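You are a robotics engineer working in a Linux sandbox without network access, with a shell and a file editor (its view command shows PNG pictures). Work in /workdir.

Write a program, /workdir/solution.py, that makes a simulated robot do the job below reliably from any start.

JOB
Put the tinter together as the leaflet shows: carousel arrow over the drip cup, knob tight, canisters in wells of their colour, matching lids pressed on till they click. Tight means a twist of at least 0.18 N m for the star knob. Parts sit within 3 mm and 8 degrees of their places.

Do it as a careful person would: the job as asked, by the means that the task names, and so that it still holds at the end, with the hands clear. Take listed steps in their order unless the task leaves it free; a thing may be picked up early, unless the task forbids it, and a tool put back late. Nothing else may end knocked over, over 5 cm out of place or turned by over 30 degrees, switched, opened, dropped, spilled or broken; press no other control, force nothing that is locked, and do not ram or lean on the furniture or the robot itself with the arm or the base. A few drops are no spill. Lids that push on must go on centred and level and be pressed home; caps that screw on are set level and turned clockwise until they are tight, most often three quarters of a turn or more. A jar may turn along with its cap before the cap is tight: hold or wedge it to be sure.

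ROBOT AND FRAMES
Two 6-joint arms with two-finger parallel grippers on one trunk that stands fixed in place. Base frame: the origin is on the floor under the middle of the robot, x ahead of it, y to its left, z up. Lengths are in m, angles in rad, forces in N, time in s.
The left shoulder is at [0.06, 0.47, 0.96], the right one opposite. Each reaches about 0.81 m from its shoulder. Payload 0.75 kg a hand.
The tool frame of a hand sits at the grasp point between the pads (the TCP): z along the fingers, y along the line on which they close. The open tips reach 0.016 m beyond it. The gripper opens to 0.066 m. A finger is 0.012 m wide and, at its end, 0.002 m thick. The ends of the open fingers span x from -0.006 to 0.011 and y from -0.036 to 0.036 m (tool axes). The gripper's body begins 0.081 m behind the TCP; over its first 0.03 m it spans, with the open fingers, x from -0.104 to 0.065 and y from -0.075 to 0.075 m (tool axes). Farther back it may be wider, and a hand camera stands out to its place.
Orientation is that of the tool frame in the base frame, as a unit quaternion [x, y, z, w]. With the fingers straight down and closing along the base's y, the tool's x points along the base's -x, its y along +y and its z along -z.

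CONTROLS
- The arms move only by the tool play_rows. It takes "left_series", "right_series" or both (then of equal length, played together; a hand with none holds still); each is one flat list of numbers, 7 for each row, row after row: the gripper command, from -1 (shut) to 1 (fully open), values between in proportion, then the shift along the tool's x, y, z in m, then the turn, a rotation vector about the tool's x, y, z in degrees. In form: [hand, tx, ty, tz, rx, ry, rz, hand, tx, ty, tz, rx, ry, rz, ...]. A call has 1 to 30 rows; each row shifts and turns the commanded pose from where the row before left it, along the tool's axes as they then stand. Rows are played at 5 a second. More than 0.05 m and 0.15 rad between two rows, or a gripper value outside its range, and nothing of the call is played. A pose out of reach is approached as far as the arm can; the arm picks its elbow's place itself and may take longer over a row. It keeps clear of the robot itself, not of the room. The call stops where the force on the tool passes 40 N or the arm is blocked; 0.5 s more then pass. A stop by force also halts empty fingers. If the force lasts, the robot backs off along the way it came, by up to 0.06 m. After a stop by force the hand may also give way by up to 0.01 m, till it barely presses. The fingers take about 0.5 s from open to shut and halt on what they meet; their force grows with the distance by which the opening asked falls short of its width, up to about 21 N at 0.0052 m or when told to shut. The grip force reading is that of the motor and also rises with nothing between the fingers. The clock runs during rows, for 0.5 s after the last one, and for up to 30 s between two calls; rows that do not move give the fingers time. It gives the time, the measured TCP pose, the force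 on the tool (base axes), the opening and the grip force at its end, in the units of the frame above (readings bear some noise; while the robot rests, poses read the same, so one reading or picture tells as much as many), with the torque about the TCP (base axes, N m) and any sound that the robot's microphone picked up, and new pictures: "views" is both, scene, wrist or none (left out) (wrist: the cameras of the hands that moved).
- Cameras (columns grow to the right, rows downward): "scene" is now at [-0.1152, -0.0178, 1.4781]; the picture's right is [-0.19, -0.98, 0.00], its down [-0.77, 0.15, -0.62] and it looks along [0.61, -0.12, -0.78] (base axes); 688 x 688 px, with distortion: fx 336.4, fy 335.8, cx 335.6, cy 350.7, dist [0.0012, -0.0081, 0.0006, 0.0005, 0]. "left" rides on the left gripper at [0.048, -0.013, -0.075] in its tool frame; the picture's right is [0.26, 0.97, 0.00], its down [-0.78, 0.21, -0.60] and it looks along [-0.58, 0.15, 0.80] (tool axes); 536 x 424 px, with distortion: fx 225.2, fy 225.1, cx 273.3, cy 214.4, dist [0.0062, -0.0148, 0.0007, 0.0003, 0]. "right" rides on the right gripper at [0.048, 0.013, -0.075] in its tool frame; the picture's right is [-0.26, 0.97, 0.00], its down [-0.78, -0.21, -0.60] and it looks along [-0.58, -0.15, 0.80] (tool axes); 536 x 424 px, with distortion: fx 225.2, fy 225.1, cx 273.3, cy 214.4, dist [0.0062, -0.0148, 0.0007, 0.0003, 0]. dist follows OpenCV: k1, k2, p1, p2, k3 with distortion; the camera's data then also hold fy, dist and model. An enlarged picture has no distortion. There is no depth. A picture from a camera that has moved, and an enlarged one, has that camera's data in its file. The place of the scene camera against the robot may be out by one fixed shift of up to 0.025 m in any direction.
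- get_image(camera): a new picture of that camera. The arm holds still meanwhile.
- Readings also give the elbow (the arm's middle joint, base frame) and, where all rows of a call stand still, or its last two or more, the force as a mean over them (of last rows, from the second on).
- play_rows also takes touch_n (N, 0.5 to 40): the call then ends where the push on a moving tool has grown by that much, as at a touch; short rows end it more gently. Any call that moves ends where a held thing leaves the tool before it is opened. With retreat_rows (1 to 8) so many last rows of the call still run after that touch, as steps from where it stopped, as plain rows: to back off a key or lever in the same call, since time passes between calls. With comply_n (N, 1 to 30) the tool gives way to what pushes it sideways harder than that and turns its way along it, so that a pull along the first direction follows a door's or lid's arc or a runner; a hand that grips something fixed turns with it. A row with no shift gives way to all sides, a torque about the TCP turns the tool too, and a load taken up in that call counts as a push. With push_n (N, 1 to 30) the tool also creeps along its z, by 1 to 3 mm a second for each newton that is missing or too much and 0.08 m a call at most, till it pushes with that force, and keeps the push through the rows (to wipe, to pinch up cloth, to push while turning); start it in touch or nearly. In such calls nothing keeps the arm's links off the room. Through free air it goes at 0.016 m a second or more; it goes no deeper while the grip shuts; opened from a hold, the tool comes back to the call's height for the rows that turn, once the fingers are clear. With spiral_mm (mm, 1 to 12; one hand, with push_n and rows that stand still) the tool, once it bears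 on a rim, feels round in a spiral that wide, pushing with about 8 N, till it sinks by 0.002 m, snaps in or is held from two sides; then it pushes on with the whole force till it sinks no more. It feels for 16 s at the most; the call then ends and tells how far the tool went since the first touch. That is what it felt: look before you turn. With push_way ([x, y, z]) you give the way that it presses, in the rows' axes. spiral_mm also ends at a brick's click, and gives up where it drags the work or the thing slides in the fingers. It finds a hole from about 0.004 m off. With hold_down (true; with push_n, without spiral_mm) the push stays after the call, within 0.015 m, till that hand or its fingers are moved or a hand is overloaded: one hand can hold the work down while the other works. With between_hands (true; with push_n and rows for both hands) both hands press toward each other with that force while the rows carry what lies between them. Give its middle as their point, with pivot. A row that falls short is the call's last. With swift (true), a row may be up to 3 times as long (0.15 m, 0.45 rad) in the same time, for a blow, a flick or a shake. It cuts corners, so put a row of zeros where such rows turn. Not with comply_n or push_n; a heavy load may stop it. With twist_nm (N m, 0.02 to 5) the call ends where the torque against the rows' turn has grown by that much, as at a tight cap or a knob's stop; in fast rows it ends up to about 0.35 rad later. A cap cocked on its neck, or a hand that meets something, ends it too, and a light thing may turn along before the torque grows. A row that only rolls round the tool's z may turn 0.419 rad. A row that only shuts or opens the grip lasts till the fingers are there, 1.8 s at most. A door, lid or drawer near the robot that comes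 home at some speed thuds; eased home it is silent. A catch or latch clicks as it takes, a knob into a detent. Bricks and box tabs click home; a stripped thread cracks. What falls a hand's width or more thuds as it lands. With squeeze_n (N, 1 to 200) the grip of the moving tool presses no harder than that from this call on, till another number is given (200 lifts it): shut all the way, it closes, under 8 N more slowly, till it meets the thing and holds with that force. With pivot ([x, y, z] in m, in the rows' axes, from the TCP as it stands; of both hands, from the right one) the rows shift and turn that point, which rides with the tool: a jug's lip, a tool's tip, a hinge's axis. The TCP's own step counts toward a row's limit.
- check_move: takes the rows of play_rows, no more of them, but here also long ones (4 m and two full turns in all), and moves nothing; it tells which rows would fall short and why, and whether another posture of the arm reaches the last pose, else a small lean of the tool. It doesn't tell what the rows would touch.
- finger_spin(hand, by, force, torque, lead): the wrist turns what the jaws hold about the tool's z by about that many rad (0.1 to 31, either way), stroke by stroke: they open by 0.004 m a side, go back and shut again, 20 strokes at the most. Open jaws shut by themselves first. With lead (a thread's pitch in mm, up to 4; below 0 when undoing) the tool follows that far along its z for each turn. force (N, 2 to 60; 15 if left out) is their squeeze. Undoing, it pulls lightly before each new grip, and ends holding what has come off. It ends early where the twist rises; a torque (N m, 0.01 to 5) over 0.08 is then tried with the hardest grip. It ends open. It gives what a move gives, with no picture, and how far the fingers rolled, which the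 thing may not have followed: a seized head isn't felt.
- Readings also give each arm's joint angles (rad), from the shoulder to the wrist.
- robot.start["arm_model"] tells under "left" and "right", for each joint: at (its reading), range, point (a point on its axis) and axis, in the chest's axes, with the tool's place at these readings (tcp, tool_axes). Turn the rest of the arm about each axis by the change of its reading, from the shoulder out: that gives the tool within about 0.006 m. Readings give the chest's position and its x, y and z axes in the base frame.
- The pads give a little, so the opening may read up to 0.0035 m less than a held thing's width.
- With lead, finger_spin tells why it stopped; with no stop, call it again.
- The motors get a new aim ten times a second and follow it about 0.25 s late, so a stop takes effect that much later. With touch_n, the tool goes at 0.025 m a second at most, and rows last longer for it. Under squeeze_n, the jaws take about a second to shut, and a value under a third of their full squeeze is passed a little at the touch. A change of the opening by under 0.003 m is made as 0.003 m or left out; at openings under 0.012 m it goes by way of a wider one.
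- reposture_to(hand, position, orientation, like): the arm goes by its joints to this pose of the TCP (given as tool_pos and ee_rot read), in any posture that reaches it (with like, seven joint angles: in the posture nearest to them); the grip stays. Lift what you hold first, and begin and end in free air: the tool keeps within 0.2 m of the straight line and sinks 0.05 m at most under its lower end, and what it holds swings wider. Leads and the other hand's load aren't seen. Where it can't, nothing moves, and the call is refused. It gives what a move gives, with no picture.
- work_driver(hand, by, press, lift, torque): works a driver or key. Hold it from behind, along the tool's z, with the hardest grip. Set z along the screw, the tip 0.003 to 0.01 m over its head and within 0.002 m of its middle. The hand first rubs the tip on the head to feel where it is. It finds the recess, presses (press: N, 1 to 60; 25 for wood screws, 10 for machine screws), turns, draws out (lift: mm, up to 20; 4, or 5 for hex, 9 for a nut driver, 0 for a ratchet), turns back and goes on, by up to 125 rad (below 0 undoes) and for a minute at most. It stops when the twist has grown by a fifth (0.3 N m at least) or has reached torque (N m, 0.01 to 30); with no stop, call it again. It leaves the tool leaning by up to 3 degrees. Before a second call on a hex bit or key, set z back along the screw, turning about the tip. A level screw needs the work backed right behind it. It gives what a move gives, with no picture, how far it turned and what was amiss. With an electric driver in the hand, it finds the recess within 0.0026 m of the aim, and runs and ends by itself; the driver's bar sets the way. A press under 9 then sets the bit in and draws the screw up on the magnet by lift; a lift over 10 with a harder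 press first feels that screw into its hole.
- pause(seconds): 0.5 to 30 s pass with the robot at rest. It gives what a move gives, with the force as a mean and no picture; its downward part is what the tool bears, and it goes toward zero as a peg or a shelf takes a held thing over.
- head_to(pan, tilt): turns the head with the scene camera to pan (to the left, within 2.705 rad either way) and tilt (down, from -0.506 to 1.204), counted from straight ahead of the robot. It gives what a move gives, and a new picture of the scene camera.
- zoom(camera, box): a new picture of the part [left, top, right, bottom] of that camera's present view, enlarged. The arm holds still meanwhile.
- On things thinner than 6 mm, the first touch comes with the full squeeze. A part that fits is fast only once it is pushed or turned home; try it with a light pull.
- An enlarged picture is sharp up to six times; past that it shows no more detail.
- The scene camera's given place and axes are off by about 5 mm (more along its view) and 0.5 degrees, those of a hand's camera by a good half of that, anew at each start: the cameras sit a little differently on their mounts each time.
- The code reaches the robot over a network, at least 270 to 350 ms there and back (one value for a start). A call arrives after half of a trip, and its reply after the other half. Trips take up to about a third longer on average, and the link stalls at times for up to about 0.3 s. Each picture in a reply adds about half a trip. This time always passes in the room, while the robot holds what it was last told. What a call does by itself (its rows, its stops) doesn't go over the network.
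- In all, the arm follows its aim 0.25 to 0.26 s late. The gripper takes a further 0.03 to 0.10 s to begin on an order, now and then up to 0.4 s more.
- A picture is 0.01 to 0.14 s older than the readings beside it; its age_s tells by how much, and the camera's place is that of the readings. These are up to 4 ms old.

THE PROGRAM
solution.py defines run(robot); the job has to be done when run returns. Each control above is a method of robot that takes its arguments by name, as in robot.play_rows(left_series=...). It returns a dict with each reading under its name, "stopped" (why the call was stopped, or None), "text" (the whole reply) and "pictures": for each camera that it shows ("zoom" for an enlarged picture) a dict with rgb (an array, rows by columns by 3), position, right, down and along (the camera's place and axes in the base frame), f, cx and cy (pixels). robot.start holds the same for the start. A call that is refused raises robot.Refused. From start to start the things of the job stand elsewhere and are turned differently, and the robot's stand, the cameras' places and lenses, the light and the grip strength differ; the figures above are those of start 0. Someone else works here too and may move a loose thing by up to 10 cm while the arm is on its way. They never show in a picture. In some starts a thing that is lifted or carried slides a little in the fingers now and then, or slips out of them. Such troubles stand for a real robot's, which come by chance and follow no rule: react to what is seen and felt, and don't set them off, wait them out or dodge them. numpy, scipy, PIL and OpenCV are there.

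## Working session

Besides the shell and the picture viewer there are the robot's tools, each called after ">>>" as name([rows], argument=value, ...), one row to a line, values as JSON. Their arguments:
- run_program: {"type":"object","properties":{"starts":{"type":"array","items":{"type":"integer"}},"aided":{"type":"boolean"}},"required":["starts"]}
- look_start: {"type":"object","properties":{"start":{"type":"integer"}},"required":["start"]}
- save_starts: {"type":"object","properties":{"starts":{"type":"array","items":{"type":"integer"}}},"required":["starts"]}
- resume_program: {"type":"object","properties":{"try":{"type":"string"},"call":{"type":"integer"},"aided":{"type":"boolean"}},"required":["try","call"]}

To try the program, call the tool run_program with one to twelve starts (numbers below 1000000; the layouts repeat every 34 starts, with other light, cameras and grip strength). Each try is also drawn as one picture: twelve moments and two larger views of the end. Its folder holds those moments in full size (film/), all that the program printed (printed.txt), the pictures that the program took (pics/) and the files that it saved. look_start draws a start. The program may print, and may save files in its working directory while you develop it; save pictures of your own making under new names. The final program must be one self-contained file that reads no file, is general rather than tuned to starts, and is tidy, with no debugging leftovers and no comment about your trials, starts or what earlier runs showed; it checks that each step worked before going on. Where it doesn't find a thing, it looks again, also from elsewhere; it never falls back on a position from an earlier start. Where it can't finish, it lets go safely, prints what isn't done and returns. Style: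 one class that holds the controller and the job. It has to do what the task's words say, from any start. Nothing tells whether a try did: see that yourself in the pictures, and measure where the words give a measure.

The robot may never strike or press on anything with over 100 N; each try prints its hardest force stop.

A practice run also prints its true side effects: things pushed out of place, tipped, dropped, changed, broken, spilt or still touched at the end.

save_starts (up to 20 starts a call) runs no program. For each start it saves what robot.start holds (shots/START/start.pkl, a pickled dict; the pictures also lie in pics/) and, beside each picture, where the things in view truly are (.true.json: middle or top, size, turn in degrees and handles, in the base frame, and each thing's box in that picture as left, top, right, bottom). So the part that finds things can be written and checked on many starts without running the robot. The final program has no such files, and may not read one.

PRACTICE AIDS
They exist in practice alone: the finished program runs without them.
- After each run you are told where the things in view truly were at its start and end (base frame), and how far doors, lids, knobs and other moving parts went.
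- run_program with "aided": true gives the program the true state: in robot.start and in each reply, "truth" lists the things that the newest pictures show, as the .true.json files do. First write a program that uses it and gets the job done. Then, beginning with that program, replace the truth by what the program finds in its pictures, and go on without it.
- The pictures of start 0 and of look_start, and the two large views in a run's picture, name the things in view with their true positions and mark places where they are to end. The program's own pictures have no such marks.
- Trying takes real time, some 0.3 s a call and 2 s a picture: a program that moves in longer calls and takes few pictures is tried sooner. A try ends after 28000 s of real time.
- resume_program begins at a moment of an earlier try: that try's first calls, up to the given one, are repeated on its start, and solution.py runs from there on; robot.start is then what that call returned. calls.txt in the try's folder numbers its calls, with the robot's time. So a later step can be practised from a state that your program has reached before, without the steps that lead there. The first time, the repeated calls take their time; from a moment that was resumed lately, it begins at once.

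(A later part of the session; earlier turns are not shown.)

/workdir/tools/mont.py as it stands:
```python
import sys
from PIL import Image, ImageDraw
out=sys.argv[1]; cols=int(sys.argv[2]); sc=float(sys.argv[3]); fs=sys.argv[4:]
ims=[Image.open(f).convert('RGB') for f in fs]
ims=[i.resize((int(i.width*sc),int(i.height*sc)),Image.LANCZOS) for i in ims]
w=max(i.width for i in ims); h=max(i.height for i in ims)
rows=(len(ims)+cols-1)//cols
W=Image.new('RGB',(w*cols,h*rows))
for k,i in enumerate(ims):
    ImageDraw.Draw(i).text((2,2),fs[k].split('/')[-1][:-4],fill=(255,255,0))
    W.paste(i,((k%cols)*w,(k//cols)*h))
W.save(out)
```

>>> run_program(starts=[306,307,308,309,310,311,312,313,314,315,316,317])

```text
start 306: the program ran to its end; ended at 1355 s after 814 calls; force stops 0; side effects: none; picture: runs/046_start306/film.png
truly, at the start (base frame, m): drip cup middle [0.387, 0.303, 0.756], turned -68.0 degrees; tinter carousel middle [0.503, 0.118, 0.757], turned -101.0 degrees; brass spacer middle [0.486, 0.356, 0.744], turned -81.0 degrees; red tint canister middle [0.318, -0.406, 0.777], turned -16.0 degrees; tint stirrer middle [0.621, -0.195, 0.794], turned 35.0 degrees; pump plunger middle [0.73, -0.292, 0.799], turned -73.0 degrees; yellow tint canister middle [0.337, -0.219, 0.777], turned -9.0 degrees; tint stirrer middle [0.631, -0.331, 0.794], turned -8.0 degrees; pump plunger middle [0.745, -0.339, 0.799], turned -73.0 degrees; blue tint canister middle [0.374, -0.495, 0.777], turned 27.0 degrees; tint stirrer middle [0.637, -0.399, 0.794], turned 5.0 degrees; pump plunger middle [0.76, -0.387, 0.799], turned -73.0 degrees; green tint canister middle [0.319, -0.299, 0.777], turned 23.0 degrees; tint stirrer middle [0.593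, -0.462, 0.794], turned -10.0 degrees; pump plunger middle [0.774, -0.435, 0.799], turned -73.0 degrees; star knob middle [0.617, 0.303, 0.754], turned -74.0 degrees
truly, at the end (base frame, m): drip cup middle [0.451, -0.111, 0.764], turned -52.0 degrees; tinter carousel middle [0.54, -0.11, 0.827], turned -91.0 degrees; brass spacer middle [0.54, -0.111, 0.848], turned -145.0 degrees; red tint canister middle [0.49, -0.059, 0.853], turned 133.0 degrees; tint stirrer middle [0.583, -0.069, 0.874], turned 36.0 degrees; pump plunger middle [0.474, -0.042, 0.873], turned -82.0 degrees; yellow tint canister middle [0.49, -0.16, 0.853], turned -136.0 degrees; tint stirrer middle [0.498, -0.151, 0.874], turned 14.0 degrees; pump plunger middle [0.473, -0.177, 0.873], turned -51.0 degrees; blue tint canister middle [0.589, -0.161, 0.853], turned -46.0 degrees; tint stirrer middle [0.58, -0.153, 0.874], turned 25.0 degrees; pump plunger middle [0.606, -0.178, 0.873], turned -15.0 degrees; green tint canister middle [0.591, -0.061, 0.853], turned 45.0 degrees; tint stirrer middle [0.499, -0.068, 0.874], turned 26.0 degrees; pump plunger middle [0.609, -0.044, 0.873], turned -43.0 degrees; star knob middle [0.54, -0.11, 0.867], turned -94.0 degrees
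The tinter is assembled.

start 307: the program ran to its end; ended at 1358 s after 824 calls; force stops 0; side effects: none; picture: runs/046_start307/film.png
truly, at the start (base frame, m): drip cup middle [0.355, 0.323, 0.756], turned -115.0 degrees; tinter carousel middle [0.455, 0.137, 0.757], turned -88.0 degrees; brass spacer middle [0.516, 0.339, 0.744], turned -116.0 degrees; red tint canister middle [0.399, -0.405, 0.777], turned 2.0 degrees; tint stirrer middle [0.645, -0.259, 0.794], turned -10.0 degrees; pump plunger middle [0.726, -0.272, 0.799], turned -73.0 degrees; yellow tint canister middle [0.314, -0.153, 0.777], turned 31.0 degrees; tint stirrer middle [0.624, -0.334, 0.794], turned -9.0 degrees; pump plunger middle [0.741, -0.32, 0.799], turned -73.0 degrees; blue tint canister middle [0.337, -0.488, 0.777], turned -13.0 degrees; tint stirrer middle [0.634, -0.422, 0.794], turned -15.0 degrees; pump plunger middle [0.755, -0.368, 0.799], turned -73.0 degrees; green tint canister middle [0.425, -0.217, 0.777], turned -5.0 degrees; tint stirrer middle [0.717, -0.496, 0.794], turned 18.0 degrees; pump plunger middle [0.769, -0.415, 0.799], turned -73.0 degrees; star knob middle [0.708, 0.273, 0.754], turned -52.0 degrees
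truly, at the end (base frame, m): drip cup middle [0.45, -0.111, 0.764], turned -100.0 degrees; tinter carousel middle [0.54, -0.11, 0.827], turned -90.0 degrees; brass spacer middle [0.54, -0.111, 0.848], turned 165.0 degrees; red tint canister middle [0.489, -0.06, 0.853], turned 135.0 degrees; tint stirrer middle [0.497, -0.154, 0.874], turned 11.0 degrees; pump plunger middle [0.472, -0.043, 0.873], turned -81.0 degrees; yellow tint canister middle [0.489, -0.162, 0.853], turned -135.0 degrees; tint stirrer middle [0.581, -0.152, 0.874], turned 3.0 degrees; pump plunger middle [0.471, -0.179, 0.873], turned -48.0 degrees; blue tint canister middle [0.59, -0.16, 0.853], turned -46.0 degrees; tint stirrer middle [0.497, -0.069, 0.874], turned 23.0 degrees; pump plunger middle [0.607, -0.177, 0.873], turned -34.0 degrees; green tint canister middle [0.59, -0.06, 0.853], turned 45.0 degrees; tint stirrer middle [0.581, -0.068, 0.874], turned 57.0 degrees; pump plunger middle [0.608, -0.042, 0.873], turned -55.0 degrees; star knob middle [0.54, -0.11, 0.867], turned -91.0 degrees
The tinter is assembled.

start 308: the program ran to its end; ended at 1441 s after 890 calls; force stops 0; side effects: none; picture: runs/046_start308/film.png
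truly, at the start (base frame, m): drip cup middle [0.418, 0.337, 0.756], turned -120.0 degrees; tinter carousel middle [0.499, 0.152, 0.757], turned -93.0 degrees; brass spacer middle [0.518, 0.356, 0.744], turned -63.0 degrees; red tint canister middle [0.425, -0.408, 0.777], turned -31.0 degrees; tint stirrer middle [0.605, -0.231, 0.794], turned 19.0 degrees; pump plunger middle [0.771, -0.27, 0.799], turned -106.0 degrees; yellow tint canister middle [0.389, -0.243, 0.777], turned 30.0 degrees; tint stirrer middle [0.639, -0.347, 0.794], turned 6.0 degrees; pump plunger middle [0.757, -0.318, 0.799], turned -106.0 degrees; blue tint canister middle [0.314, -0.383, 0.777], turned -15.0 degrees; tint stirrer middle [0.601, -0.412, 0.794], turned 13.0 degrees; pump plunger middle [0.743, -0.366, 0.799], turned -106.0 degrees; green tint canister middle [0.412, -0.329, 0.777], turned 0.0 degrees; tint stirrer middle [0.643, -0.496, 0.794], turned 0.0 degrees; pump plunger middle [0.729, -0.414, 0.799], turned -106.0 degrees; star knob middle [0.692, 0.327, 0.754], turned -110.0 degrees
truly, at the end (base frame, m): drip cup middle [0.45, -0.109, 0.764], turned -114.0 degrees; tinter carousel middle [0.541, -0.11, 0.827], turned -90.0 degrees; brass spacer middle [0.54, -0.11, 0.848], turned -135.0 degrees; red tint canister middle [0.489, -0.058, 0.853], turned 136.0 degrees; tint stirrer middle [0.496, -0.153, 0.874], turned 46.0 degrees; pump plunger middle [0.471, -0.178, 0.873], turned -77.0 degrees; yellow tint canister middle [0.489, -0.161, 0.853], turned -136.0 degrees; tint stirrer middle [0.581, -0.152, 0.874], turned 26.0 degrees; pump plunger middle [0.607, -0.178, 0.873], turned -54.0 degrees; blue tint canister middle [0.59, -0.161, 0.853], turned -45.0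 degrees; tint stirrer middle [0.496, -0.066, 0.874], turned 48.0 degrees; pump plunger middle [0.471, -0.042, 0.873], turned -111.0 degrees; green tint canister middle [0.592, -0.059, 0.853], turned 46.0 degrees; tint stirrer middle [0.583, -0.067, 0.874], turned 27.0 degrees; pump plunger middle [0.608, -0.041, 0.873], turned -85.0 degrees; star knob middle [0.54, -0.11, 0.867], turned -104.0 degrees
The tinter is assembled.

start 309: the program ran to its end; ended at 1442 s after 870 calls; force stops 0; side effects: none; picture: runs/046_start309/film.png
truly, at the start (base frame, m): drip cup middle [0.382, 0.379, 0.756], turned -105.0 degrees; tinter carousel middle [0.564, 0.251, 0.757], turned -89.0 degrees; brass spacer middle [0.506, 0.408, 0.744], turned -94.0 degrees; red tint canister middle [0.362, -0.301, 0.777], turned 12.0 degrees; tint stirrer middle [0.643, -0.166, 0.794], turned -31.0 degrees; pump plunger middle [0.743, -0.211, 0.799], turned -96.0 degrees; yellow tint canister middle [0.338, -0.035, 0.777], turned 38.0 degrees; tint stirrer middle [0.607, -0.235, 0.794], turned -16.0 degrees; pump plunger middle [0.737, -0.261, 0.799], turned -96.0 degrees; blue tint canister middle [0.418, -0.418, 0.777], turned 6.0 degrees; tint stirrer middle [0.656, -0.324, 0.794], turned -13.0 degrees; pump plunger middle [0.732, -0.311, 0.799], turned -96.0 degrees; green tint canister middle [0.44, -0.16, 0.777], turned -34.0 degrees; tint stirrer middle [0.602, -0.397, 0.794], turned 31.0 degrees; pump plunger middle [0.726, -0.361, 0.799], turned -96.0 degrees; star knob middle [0.57, 0.436, 0.754], turned -72.0 degrees
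truly, at the end (base frame, m): drip cup middle [0.45, -0.01, 0.764], turned -171.0 degrees; tinter carousel middle [0.54, -0.01, 0.827], turned -90.0 degrees; brass spacer middle [0.54, -0.01, 0.848], turned -176.0 degrees; red tint canister middle [0.489, 0.041, 0.853], turned 136.0 degrees; tint stirrer middle [0.498, -0.053, 0.874], turned -13.0 degrees; pump plunger middle [0.472, -0.078, 0.873], turned -87.0 degrees; yellow tint canister middle [0.489, -0.061, 0.853], turned -136.0 degrees; tint stirrer middle [0.581, -0.052, 0.874], turned -14.0 degrees; pump plunger middle [0.607, -0.077, 0.873], turned -65.0 degrees; blue tint canister middle [0.59, -0.06, 0.853], turned -45.0 degrees; tint stirrer middle [0.496, 0.033, 0.874], turned 17.0 degrees; pump plunger middle [0.471, 0.058, 0.873], turned -71.0 degrees; green tint canister middle [0.59, 0.04, 0.853], turned 46.0 degrees; tint stirrer middle [0.581, 0.032, 0.874], turned 38.0 degrees; pump plunger middle [0.607, 0.057, 0.873], turned -58.0 degrees; star knob middle [0.54, -0.01, 0.867], turned -124.0 degrees
The tinter is assembled.

start 310: the program ran to its end; ended at 1412 s after 905 calls; force stops 0; side effects: none; picture: runs/046_start310/film.png
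truly, at the start (base frame, m): drip cup middle [0.427, 0.414, 0.756], turned -107.0 degrees; tinter carousel middle [0.502, 0.227, 0.757], turned -98.0 degrees; brass spacer middle [0.498, 0.399, 0.744], turned -88.0 degrees; red tint canister middle [0.303, -0.232, 0.777], turned -10.0 degrees; tint stirrer middle [0.659, -0.163, 0.794], turned 12.0 degrees; pump plunger middle [0.687, -0.233, 0.799], turned -85.0 degrees; yellow tint canister middle [0.446, -0.132, 0.777], turned -1.0 degrees; tint stirrer middle [0.614, -0.243, 0.794], turned 8.0 degrees; pump plunger middle [0.691, -0.283, 0.799], turned -85.0 degrees; blue tint canister middle [0.43, -0.315, 0.777], turned -15.0 degrees; tint stirrer middle [0.621, -0.316, 0.794], turned 2.0 degrees; pump plunger middle [0.695, -0.332, 0.799], turned -85.0 degrees; green tint canister middle [0.447, -0.223, 0.777], turned 33.0 degrees; tint stirrer middle [0.598, -0.414, 0.794], turned 24.0 degrees; pump plunger middle [0.699, -0.382, 0.799], turned -85.0 degrees; star knob middle [0.661, 0.439, 0.754], turned -129.0 degrees
truly, at the end (base frame, m): drip cup middle [0.451, -0.01, 0.764], turned 174.0 degrees; tinter carousel middle [0.54, -0.011, 0.827], turned -90.0 degrees; brass spacer middle [0.54, -0.01, 0.848], turned -171.0 degrees; red tint canister middle [0.491, 0.041, 0.853], turned 135.0 degrees; tint stirrer middle [0.497, -0.053, 0.874], turned 31.0 degrees; pump plunger middle [0.609, 0.055, 0.873], turned -45.0 degrees; yellow tint canister middle [0.489, -0.061, 0.853], turned -135.0 degrees; tint stirrer middle [0.583, -0.052, 0.874], turned 20.0 degrees; pump plunger middle [0.474, 0.058, 0.873], turned -42.0 degrees; blue tint canister middle [0.59, -0.06, 0.853], turned -45.0 degrees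; tint stirrer middle [0.499, 0.032, 0.874], turned 24.0 degrees; pump plunger middle [0.472, -0.079, 0.873], turned -58.0 degrees; green tint canister middle [0.591, 0.039, 0.853], turned 44.0 degrees; tint stirrer middle [0.582, 0.03, 0.874], turned 75.0 degrees; pump plunger middle [0.607, -0.078, 0.873], turned -66.0 degrees; star knob middle [0.54, -0.01, 0.867], turned -152.0 degrees
Trouble: the cup is not where it was.
The tinter is assembled.

start 311: the program ran to its end; ended at 1300 s after 819 calls; force stops 0; side effects: none; picture: runs/046_start311/film.png
truly, at the start (base frame, m): drip cup middle [0.38, 0.327, 0.756], turned -94.0 degrees; tinter carousel middle [0.437, 0.099, 0.757], turned -80.0 degrees; brass spacer middle [0.53, 0.301, 0.744], turned -102.0 degrees; red tint canister middle [0.38, -0.42, 0.777], turned -13.0 degrees; tint stirrer middle [0.613, -0.27, 0.794], turned -3.0 degrees; pump plunger middle [0.736, -0.273, 0.799], turned -85.0 degrees; yellow tint canister middle [0.331, -0.177, 0.777], turned -21.0 degrees; tint stirrer middle [0.612, -0.344, 0.794], turned -17.0 degrees; pump plunger middle [0.74, -0.322, 0.799], turned -85.0 degrees; blue tint canister middle [0.371, -0.524, 0.777], turned 31.0 degrees; tint stirrer middle [0.616, -0.407, 0.794], turned 11.0 degrees; pump plunger middle [0.745, -0.372, 0.799], turned -85.0 degrees; green tint canister middle [0.439, -0.311, 0.777], turned -9.0 degrees; tint stirrer middle [0.663, -0.508, 0.794], turned -12.0 degrees; pump plunger middle [0.749, -0.422, 0.799], turned -85.0 degrees; star knob middle [0.67, 0.291, 0.754], turned -68.0 degrees
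truly, at the end (base frame, m): drip cup middle [0.449, -0.11, 0.764], turned -87.0 degrees; tinter carousel middle [0.54, -0.11, 0.827], turned -90.0 degrees; brass spacer middle [0.54, -0.11, 0.848], turned -156.0 degrees; red tint canister middle [0.489, -0.061, 0.853], turned 135.0 degrees; tint stirrer middle [0.497, -0.154, 0.874], turned 8.0 degrees; pump plunger middle [0.472, -0.179, 0.873], turned -64.0 degrees; yellow tint canister middle [0.489, -0.162, 0.853], turned -135.0 degrees; tint stirrer middle [0.582, -0.153, 0.874], turned -1.0 degrees; pump plunger middle [0.609, -0.177, 0.873], turned -52.0 degrees; blue tint canister middle [0.591, -0.161, 0.853], turned -43.0 degrees; tint stirrer middle [0.498, -0.069, 0.874], turned 52.0 degrees; pump plunger middle [0.472, -0.043, 0.873], turned -88.0 degrees; green tint canister middle [0.59, -0.06, 0.853], turned 46.0 degrees; tint stirrer middle [0.583, -0.068, 0.874], turned 26.0 degrees; pump plunger middle [0.608, -0.043, 0.873], turned -60.0 degrees; star knob middle [0.54, -0.11, 0.867], turned -91.0 degrees
The tinter is assembled.

start 312: the program ran to its end; ended at 1548 s after 939 calls; force stops 0; side effects: none; picture: runs/046_start312/film.png
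truly, at the start (base frame, m): drip cup middle [0.384, 0.401, 0.756], turned -87.0 degrees; tinter carousel middle [0.514, 0.229, 0.757], turned -99.0 degrees; brass spacer middle [0.483, 0.394, 0.744], turned -111.0 degrees; red tint canister middle [0.335, -0.243, 0.777], turned 6.0 degrees; tint stirrer middle [0.604, -0.14, 0.794], turned -36.0 degrees; pump plunger middle [0.721, -0.228, 0.799], turned -103.0 degrees; yellow tint canister middle [0.358, -0.086, 0.777], turned -8.0 degrees; tint stirrer middle [0.605, -0.255, 0.794], turned 4.0 degrees; pump plunger middle [0.709, -0.277, 0.799], turned -103.0 degrees; blue tint canister middle [0.444, -0.335, 0.777], turned 34.0 degrees; tint stirrer middle [0.607, -0.317, 0.794], turned 3.0 degrees; pump plunger middle [0.698, -0.325, 0.799], turned -103.0 degrees; green tint canister middle [0.447, -0.176, 0.777], turned 11.0 degrees; tint stirrer middle [0.621, -0.391, 0.794], turned -18.0 degrees; pump plunger middle [0.686, -0.374, 0.799], turned -103.0 degrees; star knob middle [0.635, 0.445, 0.754], turned -92.0 degrees
truly, at the end (base frame, m): drip cup middle [0.451, -0.011, 0.764], turned -174.0 degrees; tinter carousel middle [0.54, -0.01, 0.827], turned -91.0 degrees; brass spacer middle [0.54, -0.01, 0.848], turned 152.0 degrees; red tint canister middle [0.491, 0.04, 0.853], turned 135.0 degrees; tint stirrer middle [0.582, 0.031, 0.874], turned 35.0 degrees; pump plunger middle [0.472, -0.077, 0.873], turned -83.0 degrees; yellow tint canister middle [0.49, -0.06, 0.853], turned -136.0 degrees; tint stirrer middle [0.498, -0.053, 0.874], turned 24.0 degrees; pump plunger middle [0.606, -0.08, 0.873], turned -82.0 degrees; blue tint canister middle [0.589, -0.062, 0.853], turned -46.0 degrees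; tint stirrer middle [0.582, -0.053, 0.874], turned 13.0 degrees; pump plunger middle [0.475, 0.058, 0.873], turned -77.0 degrees; green tint canister middle [0.591, 0.039, 0.853], turned 44.0 degrees; tint stirrer middle [0.499, 0.032, 0.874], turned 15.0 degrees; pump plunger middle [0.609, 0.055, 0.873], turned -68.0 degrees; star knob middle [0.54, -0.01, 0.867], turned -103.0 degrees
Trouble: the spacer slipped out of the fingers.
Trouble: the spacer slipped out of the fingers.
Trouble: the green canister slipped out of the fingers.
The tinter is assembled.

start 313: the program ran to its end; ended at 1329 s after 824 calls; force stops 0; side effects: none; picture: runs/046_start313/film.png
truly, at the start (base frame, m): drip cup middle [0.352, 0.282, 0.756], turned -90.0 degrees; tinter carousel middle [0.483, 0.093, 0.757], turned -89.0 degrees; brass spacer middle [0.494, 0.317, 0.744], turned -112.0 degrees; red tint canister middle [0.417, -0.407, 0.777], turned 7.0 degrees; tint stirrer middle [0.626, -0.263, 0.794], turned 11.0 degrees; pump plunger middle [0.745, -0.272, 0.799], turned -94.0 degrees; yellow tint canister middle [0.333, -0.195, 0.777], turned 3.0 degrees; tint stirrer middle [0.62, -0.348, 0.794], turned 21.0 degrees; pump plunger middle [0.742, -0.322, 0.799], turned -94.0 degrees; blue tint canister middle [0.373, -0.488, 0.777], turned 2.0 degrees; tint stirrer middle [0.614, -0.419, 0.794], turned -1.0 degrees; pump plunger middle [0.738, -0.372, 0.799], turned -94.0 degrees; green tint canister middle [0.356, -0.316, 0.777], turned -20.0 degrees; tint stirrer middle [0.645, -0.482, 0.794], turned 0.0 degrees; pump plunger middle [0.735, -0.422, 0.799], turned -94.0 degrees; star knob middle [0.559, 0.266, 0.754], turned -94.0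 degrees
truly, at the end (base frame, m): drip cup middle [0.451, -0.11, 0.764], turned -73.0 degrees; tinter carousel middle [0.539, -0.11, 0.827], turned -90.0 degrees; brass spacer middle [0.54, -0.11, 0.848], turned -159.0 degrees; red tint canister middle [0.487, -0.059, 0.853], turned 136.0 degrees; tint stirrer middle [0.496, -0.153, 0.874], turned 27.0 degrees; pump plunger middle [0.47, -0.179, 0.873], turned -72.0 degrees; yellow tint canister middle [0.488, -0.162, 0.853], turned -136.0 degrees; tint stirrer middle [0.58, -0.152, 0.874], turned 34.0 degrees; pump plunger middle [0.607, -0.177, 0.873], turned -60.0 degrees; blue tint canister middle [0.589, -0.16, 0.853], turned -45.0 degrees; tint stirrer middle [0.495, -0.067, 0.874], turned 41.0 degrees; pump plunger middle [0.47, -0.042, 0.873], turned -97.0 degrees; green tint canister middle [0.589, -0.059, 0.853], turned 46.0 degrees; tint stirrer middle [0.58, -0.068, 0.874], turned 27.0 degrees; pump plunger middle [0.606, -0.041, 0.873], turned -74.0 degrees; star knob middle [0.54, -0.11, 0.867], turned -149.0 degrees
Trouble: the carousel is not where it was.
The tinter is assembled.

start 314: the program ran to its end; ended at 1570 s after 902 calls; force stops 0; side effects: none; picture: runs/046_start314/film.png
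truly, at the start (base frame, m): drip cup middle [0.34, 0.308, 0.756], turned -55.0 degrees; tinter carousel middle [0.45, 0.114, 0.757], turned -75.0 degrees; brass spacer middle [0.495, 0.337, 0.744], turned -70.0 degrees; red tint canister middle [0.336, -0.366, 0.777], turned -2.0 degrees; tint stirrer middle [0.616, -0.23, 0.794], turned 12.0 degrees; pump plunger middle [0.721, -0.224, 0.799], turned -70.0 degrees; yellow tint canister middle [0.33, -0.222, 0.777], turned -12.0 degrees; tint stirrer middle [0.614, -0.304, 0.794], turned -25.0 degrees; pump plunger middle [0.738, -0.271, 0.799], turned -70.0 degrees; blue tint canister middle [0.411, -0.455, 0.777], turned -5.0 degrees; tint stirrer middle [0.617, -0.402, 0.794], turned -9.0 degrees; pump plunger middle [0.755, -0.318, 0.799], turned -70.0 degrees; green tint canister middle [0.448, -0.231, 0.777], turned -2.0 degrees; tint stirrer middle [0.615, -0.494, 0.794], turned 10.0 degrees; pump plunger middle [0.772, -0.365, 0.799], turned -70.0 degrees; star knob middle [0.595, 0.345, 0.754], turned -99.0 degrees
truly, at the end (base frame, m): drip cup middle [0.45, -0.111, 0.764], turned -30.0 degrees; tinter carousel middle [0.54, -0.11, 0.827], turned -89.0 degrees; brass spacer middle [0.54, -0.11, 0.848], turned -139.0 degrees; red tint canister middle [0.489, -0.061, 0.853], turned 135.0 degrees; tint stirrer middle [0.499, -0.069, 0.874], turned 18.0 degrees; pump plunger middle [0.721, -0.224, 0.799], turned -70.0 degrees; yellow tint canister middle [0.49, -0.162, 0.853], turned -136.0 degrees; tint stirrer middle [0.498, -0.153, 0.874], turned -3.0 degrees; pump plunger middle [0.738, -0.271, 0.799], turned -70.0 degrees; blue tint canister middle [0.592, -0.161, 0.853], turned -44.0 degrees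; tint stirrer middle [0.585, -0.153, 0.874], turned 12.0 degrees; pump plunger middle [0.755, -0.318, 0.799], turned -70.0 degrees; green tint canister middle [0.591, -0.06, 0.853], turned 46.0 degrees; tint stirrer middle [0.582, -0.069, 0.874], turned 38.0 degrees; pump plunger middle [0.772, -0.365, 0.799], turned -70.0 degrees; star knob middle [0.54, -0.11, 0.867], turned 161.0 degrees
Trouble: the blue lid slipped out of the fingers.
Trouble: no hand can bring the blue lid to its place.
Trouble: no hand can bring the blue lid to its place.
Trouble: no hand can bring the blue lid to its place.
Trouble: no hand can bring the blue lid to its place.
Trouble: no hand can bring the blue lid to its place.
Trouble: no hand can bring the blue lid to its place.
Trouble: no hand can bring the blue lid to its place.
Trouble: no hand can bring the blue lid to its place.
Trouble: no hand can bring the blue lid to its place.
Trouble: no hand can bring the blue lid to its place.
Trouble: no hand can bring the blue lid to its place.
Trouble: no hand can bring the blue lid to its place.
Trouble: no hand can bring the blue lid to its place.
Trouble: no hand can bring the blue lid to its place.
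Trouble: no hand can bring the blue lid to its place.
Trouble: no hand can bring the blue lid to its place.
Giving up: the lid step could not be finished.
Not done: blue lid on the blue canister, plunger on the green canister, plunger on the red canister, plunger on the blue canister, plunger on the yellow canister

start 315: the program ran to its end; ended at 1388 s after 853 calls; force stops 0; side effects: none; picture: runs/046_start315/film.png
truly, at the start (base frame, m): drip cup middle [0.417, 0.428, 0.756], turned -62.0 degrees; tinter carousel middle [0.484, 0.238, 0.757], turned -87.0 degrees; brass spacer middle [0.526, 0.433, 0.744], turned -108.0 degrees; red tint canister middle [0.337, -0.326, 0.777], turned -4.0 degrees; tint stirrer middle [0.59, -0.158, 0.794], turned 2.0 degrees; pump plunger middle [0.708, -0.161, 0.799], turned -79.0 degrees; yellow tint canister middle [0.357, -0.135, 0.777], turned -15.0 degrees; tint stirrer middle [0.648, -0.243, 0.794], turned 2.0 degrees; pump plunger middle [0.717, -0.211, 0.799], turned -79.0 degrees; blue tint canister middle [0.379, -0.401, 0.777], turned -4.0 degrees; tint stirrer middle [0.61, -0.303, 0.794], turned -6.0 degrees; pump plunger middle [0.727, -0.26, 0.799], turned -79.0 degrees; green tint canister middle [0.434, -0.271, 0.777], turned 15.0 degrees; tint stirrer middle [0.637, -0.43, 0.794], turned -23.0 degrees; pump plunger middle [0.736, -0.309, 0.799], turned -79.0 degrees; star knob middle [0.616, 0.407, 0.754], turned -72.0 degrees
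truly, at the end (base frame, m): drip cup middle [0.45, -0.01, 0.764], turned -141.0 degrees; tinter carousel middle [0.54, -0.011, 0.827], turned -91.0 degrees; brass spacer middle [0.54, -0.01, 0.848], turned -103.0 degrees; red tint canister middle [0.49, 0.039, 0.853], turned 135.0 degrees; tint stirrer middle [0.495, -0.055, 0.874], turned 15.0 degrees; pump plunger middle [0.471, -0.08, 0.873], turned -56.0 degrees; yellow tint canister middle [0.488, -0.062, 0.853], turned -135.0 degrees; tint stirrer middle [0.581, -0.054, 0.874], turned 13.0 degrees; pump plunger middle [0.607, -0.08, 0.873], turned -53.0 degrees; blue tint canister middle [0.59, -0.062, 0.853], turned -46.0 degrees; tint stirrer middle [0.499, 0.031, 0.874], turned 12.0 degrees; pump plunger middle [0.472, 0.057, 0.873], turned -58.0 degrees; green tint canister middle [0.59, 0.039, 0.853], turned 44.0 degrees; tint stirrer middle [0.582, 0.031, 0.874], turned -4.0 degrees; pump plunger middle [0.608, 0.056, 0.873], turned -45.0 degrees; star knob middle [0.54, -0.01, 0.867], turned -112.0 degrees
The tinter is assembled.

start 316: the program ran to its end; ended at 1419 s after 883 calls; force stops 0; side effects: none; picture: runs/046_start316/film.png
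truly, at the start (base frame, m): drip cup middle [0.408, 0.421, 0.756], turned -90.0 degrees; tinter carousel middle [0.568, 0.243, 0.757], turned -94.0 degrees; brass spacer middle [0.488, 0.444, 0.744], turned -104.0 degrees; red tint canister middle [0.35, -0.302, 0.777], turned -12.0 degrees; tint stirrer middle [0.645, -0.102, 0.794], turned 33.0 degrees; pump plunger middle [0.695, -0.19, 0.799], turned -79.0 degrees; yellow tint canister middle [0.396, -0.107, 0.777], turned -11.0 degrees; tint stirrer middle [0.59, -0.248, 0.794], turned -5.0 degrees; pump plunger middle [0.705, -0.239, 0.799], turned -79.0 degrees; blue tint canister middle [0.346, -0.384, 0.777], turned 10.0 degrees; tint stirrer middle [0.626, -0.324, 0.794], turned -4.0 degrees; pump plunger middle [0.715, -0.288, 0.799], turned -79.0 degrees; green tint canister middle [0.38, -0.186, 0.777], turned -9.0 degrees; tint stirrer middle [0.622, -0.382, 0.794], turned -2.0 degrees; pump plunger middle [0.725, -0.337, 0.799], turned -79.0 degrees; star knob middle [0.616, 0.4, 0.754], turned -78.0 degrees
truly, at the end (base frame, m): drip cup middle [0.45, -0.01, 0.764], turned -180.0 degrees; tinter carousel middle [0.54, -0.011, 0.827], turned -91.0 degrees; brass spacer middle [0.54, -0.01, 0.848], turned 170.0 degrees; red tint canister middle [0.49, 0.042, 0.853], turned 134.0 degrees; tint stirrer middle [0.584, 0.03, 0.874], turned 111.0 degrees; pump plunger middle [0.609, 0.055, 0.873], turned -53.0 degrees; yellow tint canister middle [0.489, -0.061, 0.853], turned -137.0 degrees; tint stirrer middle [0.497, -0.053, 0.874], turned 17.0 degrees; pump plunger middle [0.473, 0.06, 0.873], turned -50.0 degrees; blue tint canister middle [0.59, -0.062, 0.853], turned -46.0 degrees; tint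 stirrer middle [0.583, -0.054, 0.874], turned 3.0 degrees; pump plunger middle [0.471, -0.078, 0.873], turned -46.0 degrees; green tint canister middle [0.591, 0.038, 0.853], turned 43.0 degrees; tint stirrer middle [0.498, 0.034, 0.874], turned 27.0 degrees; pump plunger middle [0.608, -0.08, 0.873], turned -54.0 degrees; star knob middle [0.54, -0.01, 0.867], turned -108.0 degrees
The tinter is assembled.

start 317: the program ran to its end; ended at 1507 s after 947 calls; force stops 0; side effects: none; picture: runs/046_start317/film.png
truly, at the start (base frame, m): drip cup middle [0.442, 0.333, 0.756], turned -60.0 degrees; tinter carousel middle [0.515, 0.104, 0.757], turned -98.0 degrees; brass spacer middle [0.518, 0.357, 0.744], turned -95.0 degrees; red tint canister middle [0.416, -0.419, 0.777], turned -7.0 degrees; tint stirrer middle [0.612, -0.25, 0.794], turned -2.0 degrees; pump plunger middle [0.747, -0.259, 0.799], turned -101.0 degrees; yellow tint canister middle [0.39, -0.24, 0.777], turned -10.0 degrees; tint stirrer middle [0.608, -0.346, 0.794], turned 0.0 degrees; pump plunger middle [0.738, -0.309, 0.799], turned -101.0 degrees; blue tint canister middle [0.318, -0.49, 0.777], turned -12.0 degrees; tint stirrer middle [0.649, -0.428, 0.794], turned 0.0 degrees; pump plunger middle [0.728, -0.358, 0.799], turned -101.0 degrees; green tint canister middle [0.286, -0.224, 0.777], turned 35.0 degrees; tint stirrer middle [0.598, -0.52, 0.794], turned 26.0 degrees; pump plunger middle [0.719, -0.407, 0.799], turned -101.0 degrees; star knob middle [0.701, 0.309, 0.754], turned -71.0 degrees
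truly, at the end (base frame, m): drip cup middle [0.45, -0.11, 0.764], turned -65.0 degrees; tinter carousel middle [0.54, -0.111, 0.827], turned -90.0 degrees; brass spacer middle [0.54, -0.111, 0.848], turned -175.0 degrees; red tint canister middle [0.489, -0.061, 0.853], turned 135.0 degrees; tint stirrer middle [0.496, -0.154, 0.874], turned 11.0 degrees; pump plunger middle [0.472, -0.179, 0.873], turned -80.0 degrees; yellow tint canister middle [0.489, -0.162, 0.853], turned -134.0 degrees; tint stirrer middle [0.582, -0.155, 0.874], turned 20.0 degrees; pump plunger middle [0.609, -0.178, 0.873], turned -66.0 degrees; blue tint canister middle [0.591, -0.162, 0.853], turned -44.0 degrees; tint stirrer middle [0.497, -0.069, 0.874], turned 37.0 degrees; pump plunger middle [0.472, -0.044, 0.873], turned -104.0 degrees; green tint canister middle [0.59, -0.061, 0.853], turned 45.0 degrees; tint stirrer middle [0.582, -0.069, 0.874], turned 76.0 degrees; pump plunger middle [0.607, -0.043, 0.873], turned -79.0 degrees; star knob middle [0.54, -0.11, 0.867], turned -89.0 degrees
Trouble: the cup is not where it was.
Trouble: the yellow lid does not go into its place.
The tinter is assembled.
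```

```bash
cd /workdir; R=runs/046_start314; ls $R/pics/*.png | sed 's/.*\///' | sort -n | tail -95 | tr '\n' ' '; echo; grep -n -i -e 'left the tool' -e thud $R/calls.txt | head; python tools/mont.py /tmp/m.png 2 1 $(ls $R/pics/*zoom.png | sort -t/ -k4 -n | tail -3)
```

```text
697_right.png 707_right.png 709_right.png 712_right.png 714_right.png 718_right.png 720_right.png 723_right.png 725_right.png 727_right.png 729_right.png 733_right.png 736_right.png 738_right.png 748_right.png 750_right.png 753_right.png 755_right.png 761_zoom.png 762_zoom.png 763_zoom.png 768_right.png 770_right.png 773_right.png 775_right.png 778_right.png 780_right.png 782_right.png 784_right.png 786_right.png 788_right.png 792_right.png 795_right.png 797_right.png 807_right.png 811_zoom.png 812_zoom.png 813_zoom.png 816_right.png 821_zoom.png 822_zoom.png 823_zoom.png 826_right.png 831_zoom.png 832_zoom.png 833_zoom.png 837_right.png 842_zoom.png 843_zoom.png 844_zoom.png 847_right.png 852_zoom.png 853_zoom.png 854_zoom.png 857_right.png 862_zoom.png 863_zoom.png 864_zoom.png 867_right.png 873_zoom.png 874_zoom.png 875_zoom.png 878_right.png 883_zoom.png 884_zoom.png 885_zoom.png 888_right.png 893_zoom.png 894_zoom.png 895_zoom.png 898_right.png 903_zoom.png 904_zoom.png 905_zoom.png 909_right.png 914_zoom.png 915_zoom.png 916_zoom.png 919_right.png 924_zoom.png 925_zoom.png 926_zoom.png 929_right.png 934_zoom.png 935_zoom.png 936_zoom.png 939_right.png 944_zoom.png 945_zoom.png 946_zoom.png 950_right.png 955_zoom.png 956_zoom.png 957_zoom.png 960_right.png 
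```

View /tmp/m.png

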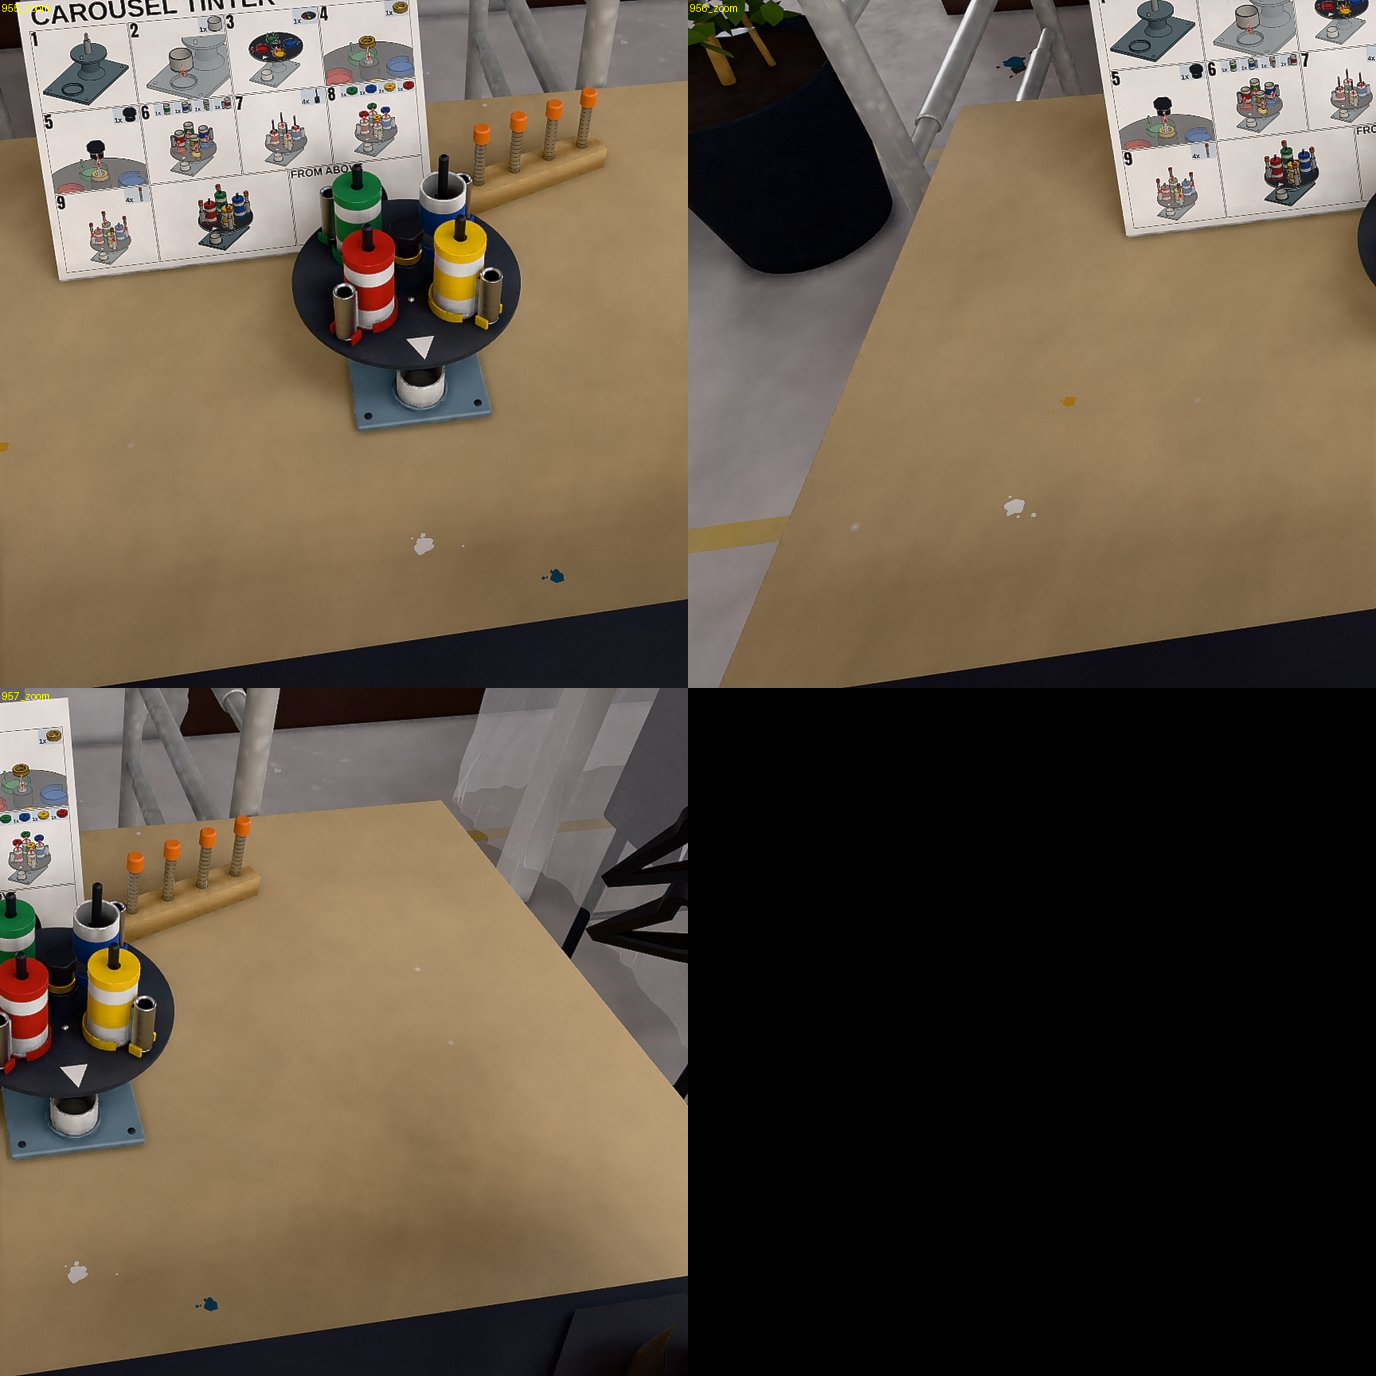

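```bash
cd /workdir && R=runs/046_start314; python tools/mont.py /tmp/m.png 3 1 $R/pics/{750,753,755,807,816,960}_right.png; tail -n +690 $R/calls.txt | head -30 | cut -c1-200
```

```text
690 1161.4 s reposture_to
691 1161.8 s get_image
692 1163.5 s play_rows
693 1164.0 s get_image
694 1165.9 s play_rows
695 1167.6 s play_rows
696 1168.0 s get_image
697 1170.0 s play_rows
698 1170.4 s get_image
699 1173.3 s reposture_to
700 1174.6 s play_rows
701 1175.9 s reposture_to
702 1178.6 s reposture_to
703 1179.0 s zoom
704 1179.5 s zoom
705 1180.0 s zoom
706 1185.2 s play_rows
707 1187.7 s reposture_to
708 1190.0 s reposture_to
709 1192.2 s reposture_to
710 1192.5 s get_image
711 1194.2 s play_rows
712 1194.6 s get_image
713 1196.5 s play_rows
714 1198.3 s play_rows
715 1198.7 s get_image
716 1200.7 s play_rows
717 1201.0 s get_image
718 1203.5 s reposture_to
719 1204.7 s reposture_to
```

View /tmp/m.png

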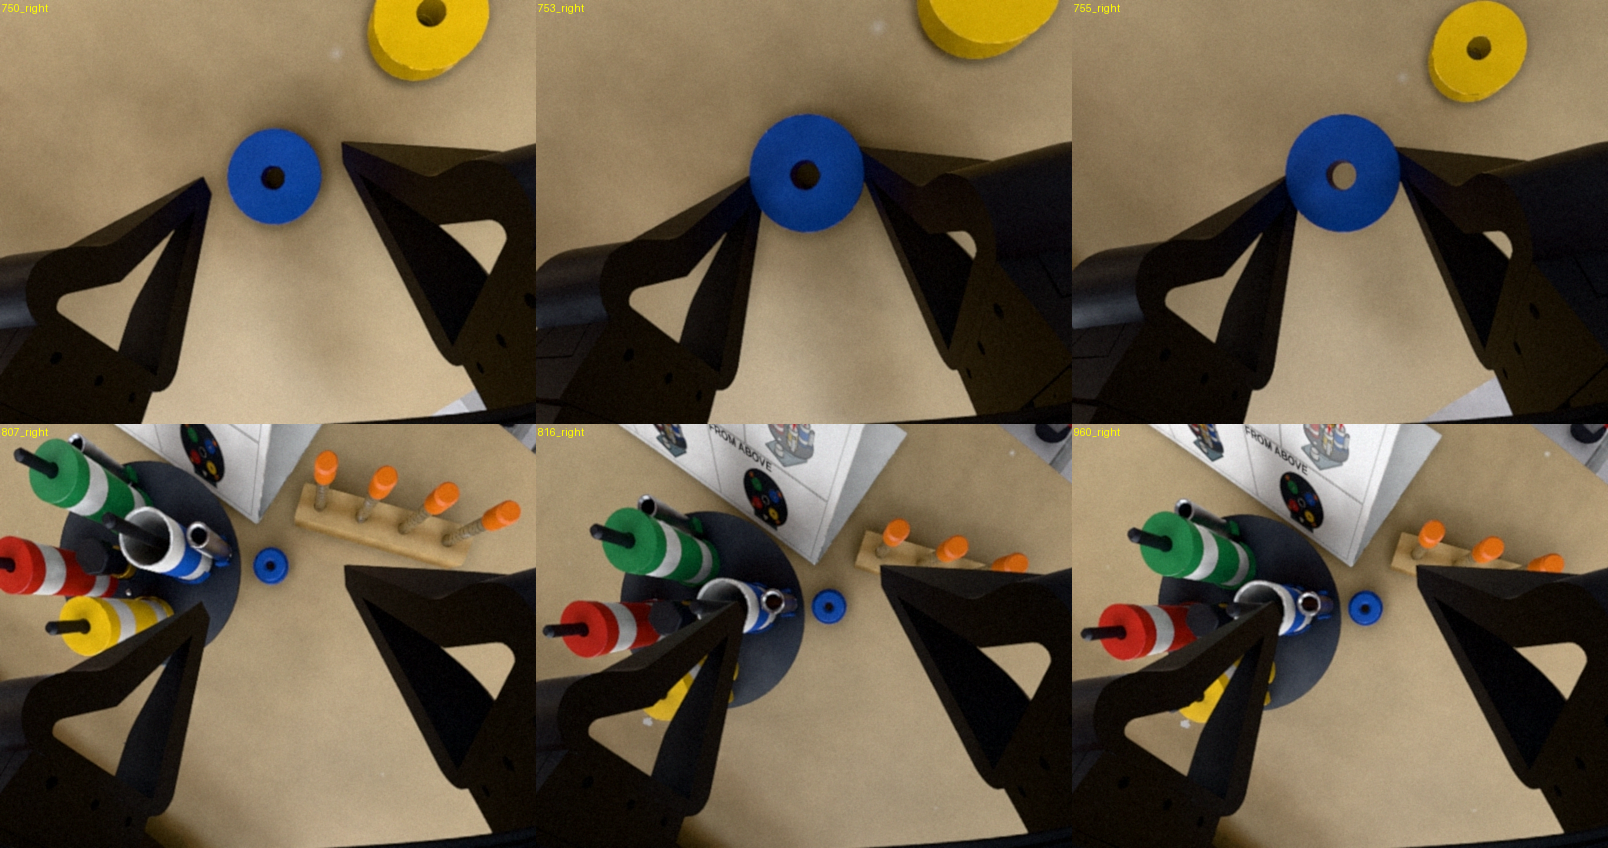

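```bash
cd /workdir && sed -n 30,80p dev/dry.py; cat dev/dry_wide.py; ls runs/046_start314/pics | head -14
```

```text
    def put(s,arm,seat,turn,like):
        part=arm.held; frame=pose_of(seat)@upright([0,0,0],turn); tool=frame@inverse(arm.grip)
        s.travel(arm,nearest(readings_for(arm,shifted(tool,(seat.depth+HOVER)*UP)),like)); s.go(arm,tool)
        arm.held,part.seat=None,seat if seat.host else None; settle(part,frame)
        arm.width=part.handling.opening; s.go(arm,shifted(tool,LIFT*UP))
    def tighten(s,knob):
        arm,way,angle=s.plan_strokes(knob); s.mv.append(('stroke%d'%round(angle/DEG),way[0],'final')); s.park(s.other(arm))
        s.travel(arm,nearest(readings_for(arm,shifted(knob.pose@grasp_on(knob,*way[1:3]),LIFT*UP)),way[3:]))
        knob.fast=True; knob.pose=shifted(knob.pose,-.0074*UP)
    def shove(s,part,arm,way,start,end):
        frame=[f for a,b,f in shoves(part) if np.allclose(a,start) and np.allclose(b,end)][0]
        tool=lambda p: pose(p)@grasp_on(EMPTY_HAND,*way[1:3]); s.park(s.other(arm))
        s.travel(arm,nearest(readings_for(arm,tool(start+LIFT*UP)),way[3:])); arm.width=0; s.go(arm,tool(start)); s.go(arm,tool(end))
        if s.verbose: print('    shove',arm.name,way[:3]/[1,DEG,DEG],start,end,carry(frame,part.shape.middle))
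        settle(part,nudged(frame,np.r_[0,0,0,0,0,s.rng.normal(0,.1)],carry(frame,part.shape.middle))); s.go(arm,tool(.8*end+.2*start+LIFT*UP)); s.mv.append(('PU',way[0],'shove')); s.survey()
    def press_home(s,lid): lid.fast=True
def dry(things,verbose=False,start=pickle.load(open('/workdir/shots/0/start.pkl','rb'))):
    R=type('R',(),dict(start=start,Refused=KeyError)); j=Dry(R); j.verbose=verbose; j.trav=[]; j.mv=[]; j.swings=0
    j.things=things
    if not j.named('rack'):
        P=np.array([b.pose[:2,3] for b in j.named('plunger')]); d=np.linalg.svd(P-P.mean(0))[2][0]
        j.things.append(body('rack',upright([*P.mean(0),TABLE_Z],np.arctan2(d[1],d[0])+np.pi/2)))
    t=time.time(); j.assemble()
    print('   moves',len(j.mv),'swings',j.swings,'tight travels',sum(x[0]<.03 for x in j.trav),'high',sum(max(x[1:])>.15 for x in j.trav),'%.0fs'%(time.time()-t),[(n,round(float(c),1),w) for n,c,w in j.mv if c>4 or w!='final' or 'stroke' in n])
    return j
if __name__=='__main__':
    M=pickle.load(open('/workdir/dev/maps.pkl','rb'))
    for f in glob.glob('/workdir/runs/0[2-9]*/state_*.pkl'):
        if int(f.split('_')[-1][:-4])<12 and int(f.split('/')[-2][:3])>=23:
            step,st,_=undump(f); M[f.split('/')[-2]]=[(b.name,b.pose) for b in st['things']]
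    L={int(k.split('start')[-1])%34:k for k in sorted(M)}
    for l in sorted(L):
        if len(sys.argv)<2 or str(l) in sys.argv[1:]:
            print(l,L[l]); dry([body(*b) for b in M[L[l]]],'-v' in sys.argv)
"""Dry runs with one part thrown some way from where it was taken. usage: kind n [layouts] | l,seed ... [-v]"""
import sys
_m=__name__; __name__='x'; exec(open('/workdir/dev/dry_fall.py').read().split('def topple')[0]); __name__=_m
import io,contextlib
def rest_of(kind,rng):
    u=rng.random()
    if kind=='stirrer': return lying(19.8,54,-8.2,rng.uniform(0,180))
    if kind=='canister': return lying(23,37,roll=rng.choice([68.5,-68.5])) if u<.85 else np.eye(4)
    if kind=='plunger': return FALLEN[kind][0]
    if kind=='lid': return FALLEN[kind][1] if u<.5 else np.eye(4)
    if kind=='knob': return FALLEN[kind][0] if u<.5 else FALLEN[kind][1] if u<.75 else np.eye(4)
    if kind=='cup': return FALLEN[kind][0] if u<.5 else FALLEN[kind][1] if u<.65 else np.eye(4)
    return np.eye(4)
def fits(b,others):
    g=gaps_to([t for t in others if t.kind!='carousel' or not t.seat],rim_points(b,b.pose))
    return g[:-1].min()>0
def throw(j,part,rng):
    others=[t for t in j.things if t is not part]
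    for _ in range(200):
        yaw=rng.uniform(0,2*np.pi); mid=np.r_[part.pose[:2,3]+rng.normal(0,.08,2),TABLE_Z]
        b=body(part.name,upright(mid,yaw)@rest_of(part.kind,rng))
        if fits(b,others) and mid[0]<.84: break
    j.things=others+[b]; return b,yaw
KINDS={'cup':0,'spacer':2,'knob':3,'canister':4,'stirrer':5,'lid':6,'plunger':7}
def cases(kind,l,seeds):
    k=KINDS[kind]; path='/tmp/cases/%s_%d.pkl'%(kind,l); os.makedirs('/tmp/cases',exist_ok=True)
    j=fresh(l); R=j.robot
    if not os.path.exists(path):
        for s in STEPS[:k]: j.work_through(s)
        states=[]
        while j.undone([STEPS[k]]):
            c=clone(j); c.robot=None; n0=len(j.mv); mk=j.make; got=[]
            def make(move): got.append(j.things.index(move.part)); mk(move)
            j.make=make; j.advance(*j.undone([STEPS[k]])[0]); del j.make
            if got: states.append((vars(c),got[0]))
        dump(states,path)
    for seed in seeds:
        rng=np.random.default_rng(100*l+seed); states=undump(path); st,i=states[rng.integers(len(states))]
        c=Dry.__new__(Dry); vars(c).update(st); c.robot=R; c.mv=[]; c.rng=rng
        for t in c.things: settle(t,t.pose)
        for a in c.arms: c.park(a)
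        b,yaw=throw(c,c.things[i],rng)
        yield seed,c,b,yaw
if __name__=='__main__':
    kind=sys.argv[1]; n=int(sys.argv[2]); k=KINDS[kind]
    ONLY=[tuple(map(int,a.split(','))) for a in sys.argv if ',' in a]
    for l in (sorted({o[0] for o in ONLY}) or [int(a) for a in sys.argv[3:] if a.isdigit()] or sorted(L)):
        for seed,c,b,yaw in cases(kind,l,[s for ll,s in ONLY if ll==l] or range(n)):
            c.verbose='-v' in sys.argv; t=time.time(); mid=carry(b.pose,b.shape.middle); rel=mid[:2]-c.named('base')[0].pose[:2,3]; z=b.pose[2,2]
            say=c.say; mis=[]
            def sy(*a):
                if a[0]!='MISHAP': return say(*a)
                mis.append(a[1])
                if len(mis)>3: raise RuntimeError('x')
            c.say=sy
            with contextlib.redirect_stdout(sys.stdout if c.verbose else io.StringIO()):
                try: c.work_through(STEPS[k]); ok='ok  '
                except RuntimeError as e: ok="FAIL"
            far=min(np.linalg.norm(mid[:2]-a.link.shoulder[:2]) for a in c.arms)
            print(kind,'%d,%d'%(l,seed),ok,mid[:2].round(2),'r%.2f far%.2f'%(np.linalg.norm(rel),far),'yaw %.0f z%.0f'%(yaw/DEG,z),'%.0fs'%(time.time()-t),len(mis),{str(x)[:24] for x in mis} or '',' '.join('%s%.0f%s'%(n.split()[-1][:2],x,w[0]) for n,x,w in c.mv if x>3.5 or w!='final'),flush=True)
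000_left.json
000_left.png
000_right.json
000_right.png
000_scene.json
000_scene.png
005_zoom.json
005_zoom.png
006_zoom.json
006_zoom.png
007_zoom.json
007_zoom.png
008_left.json
008_left.png
```

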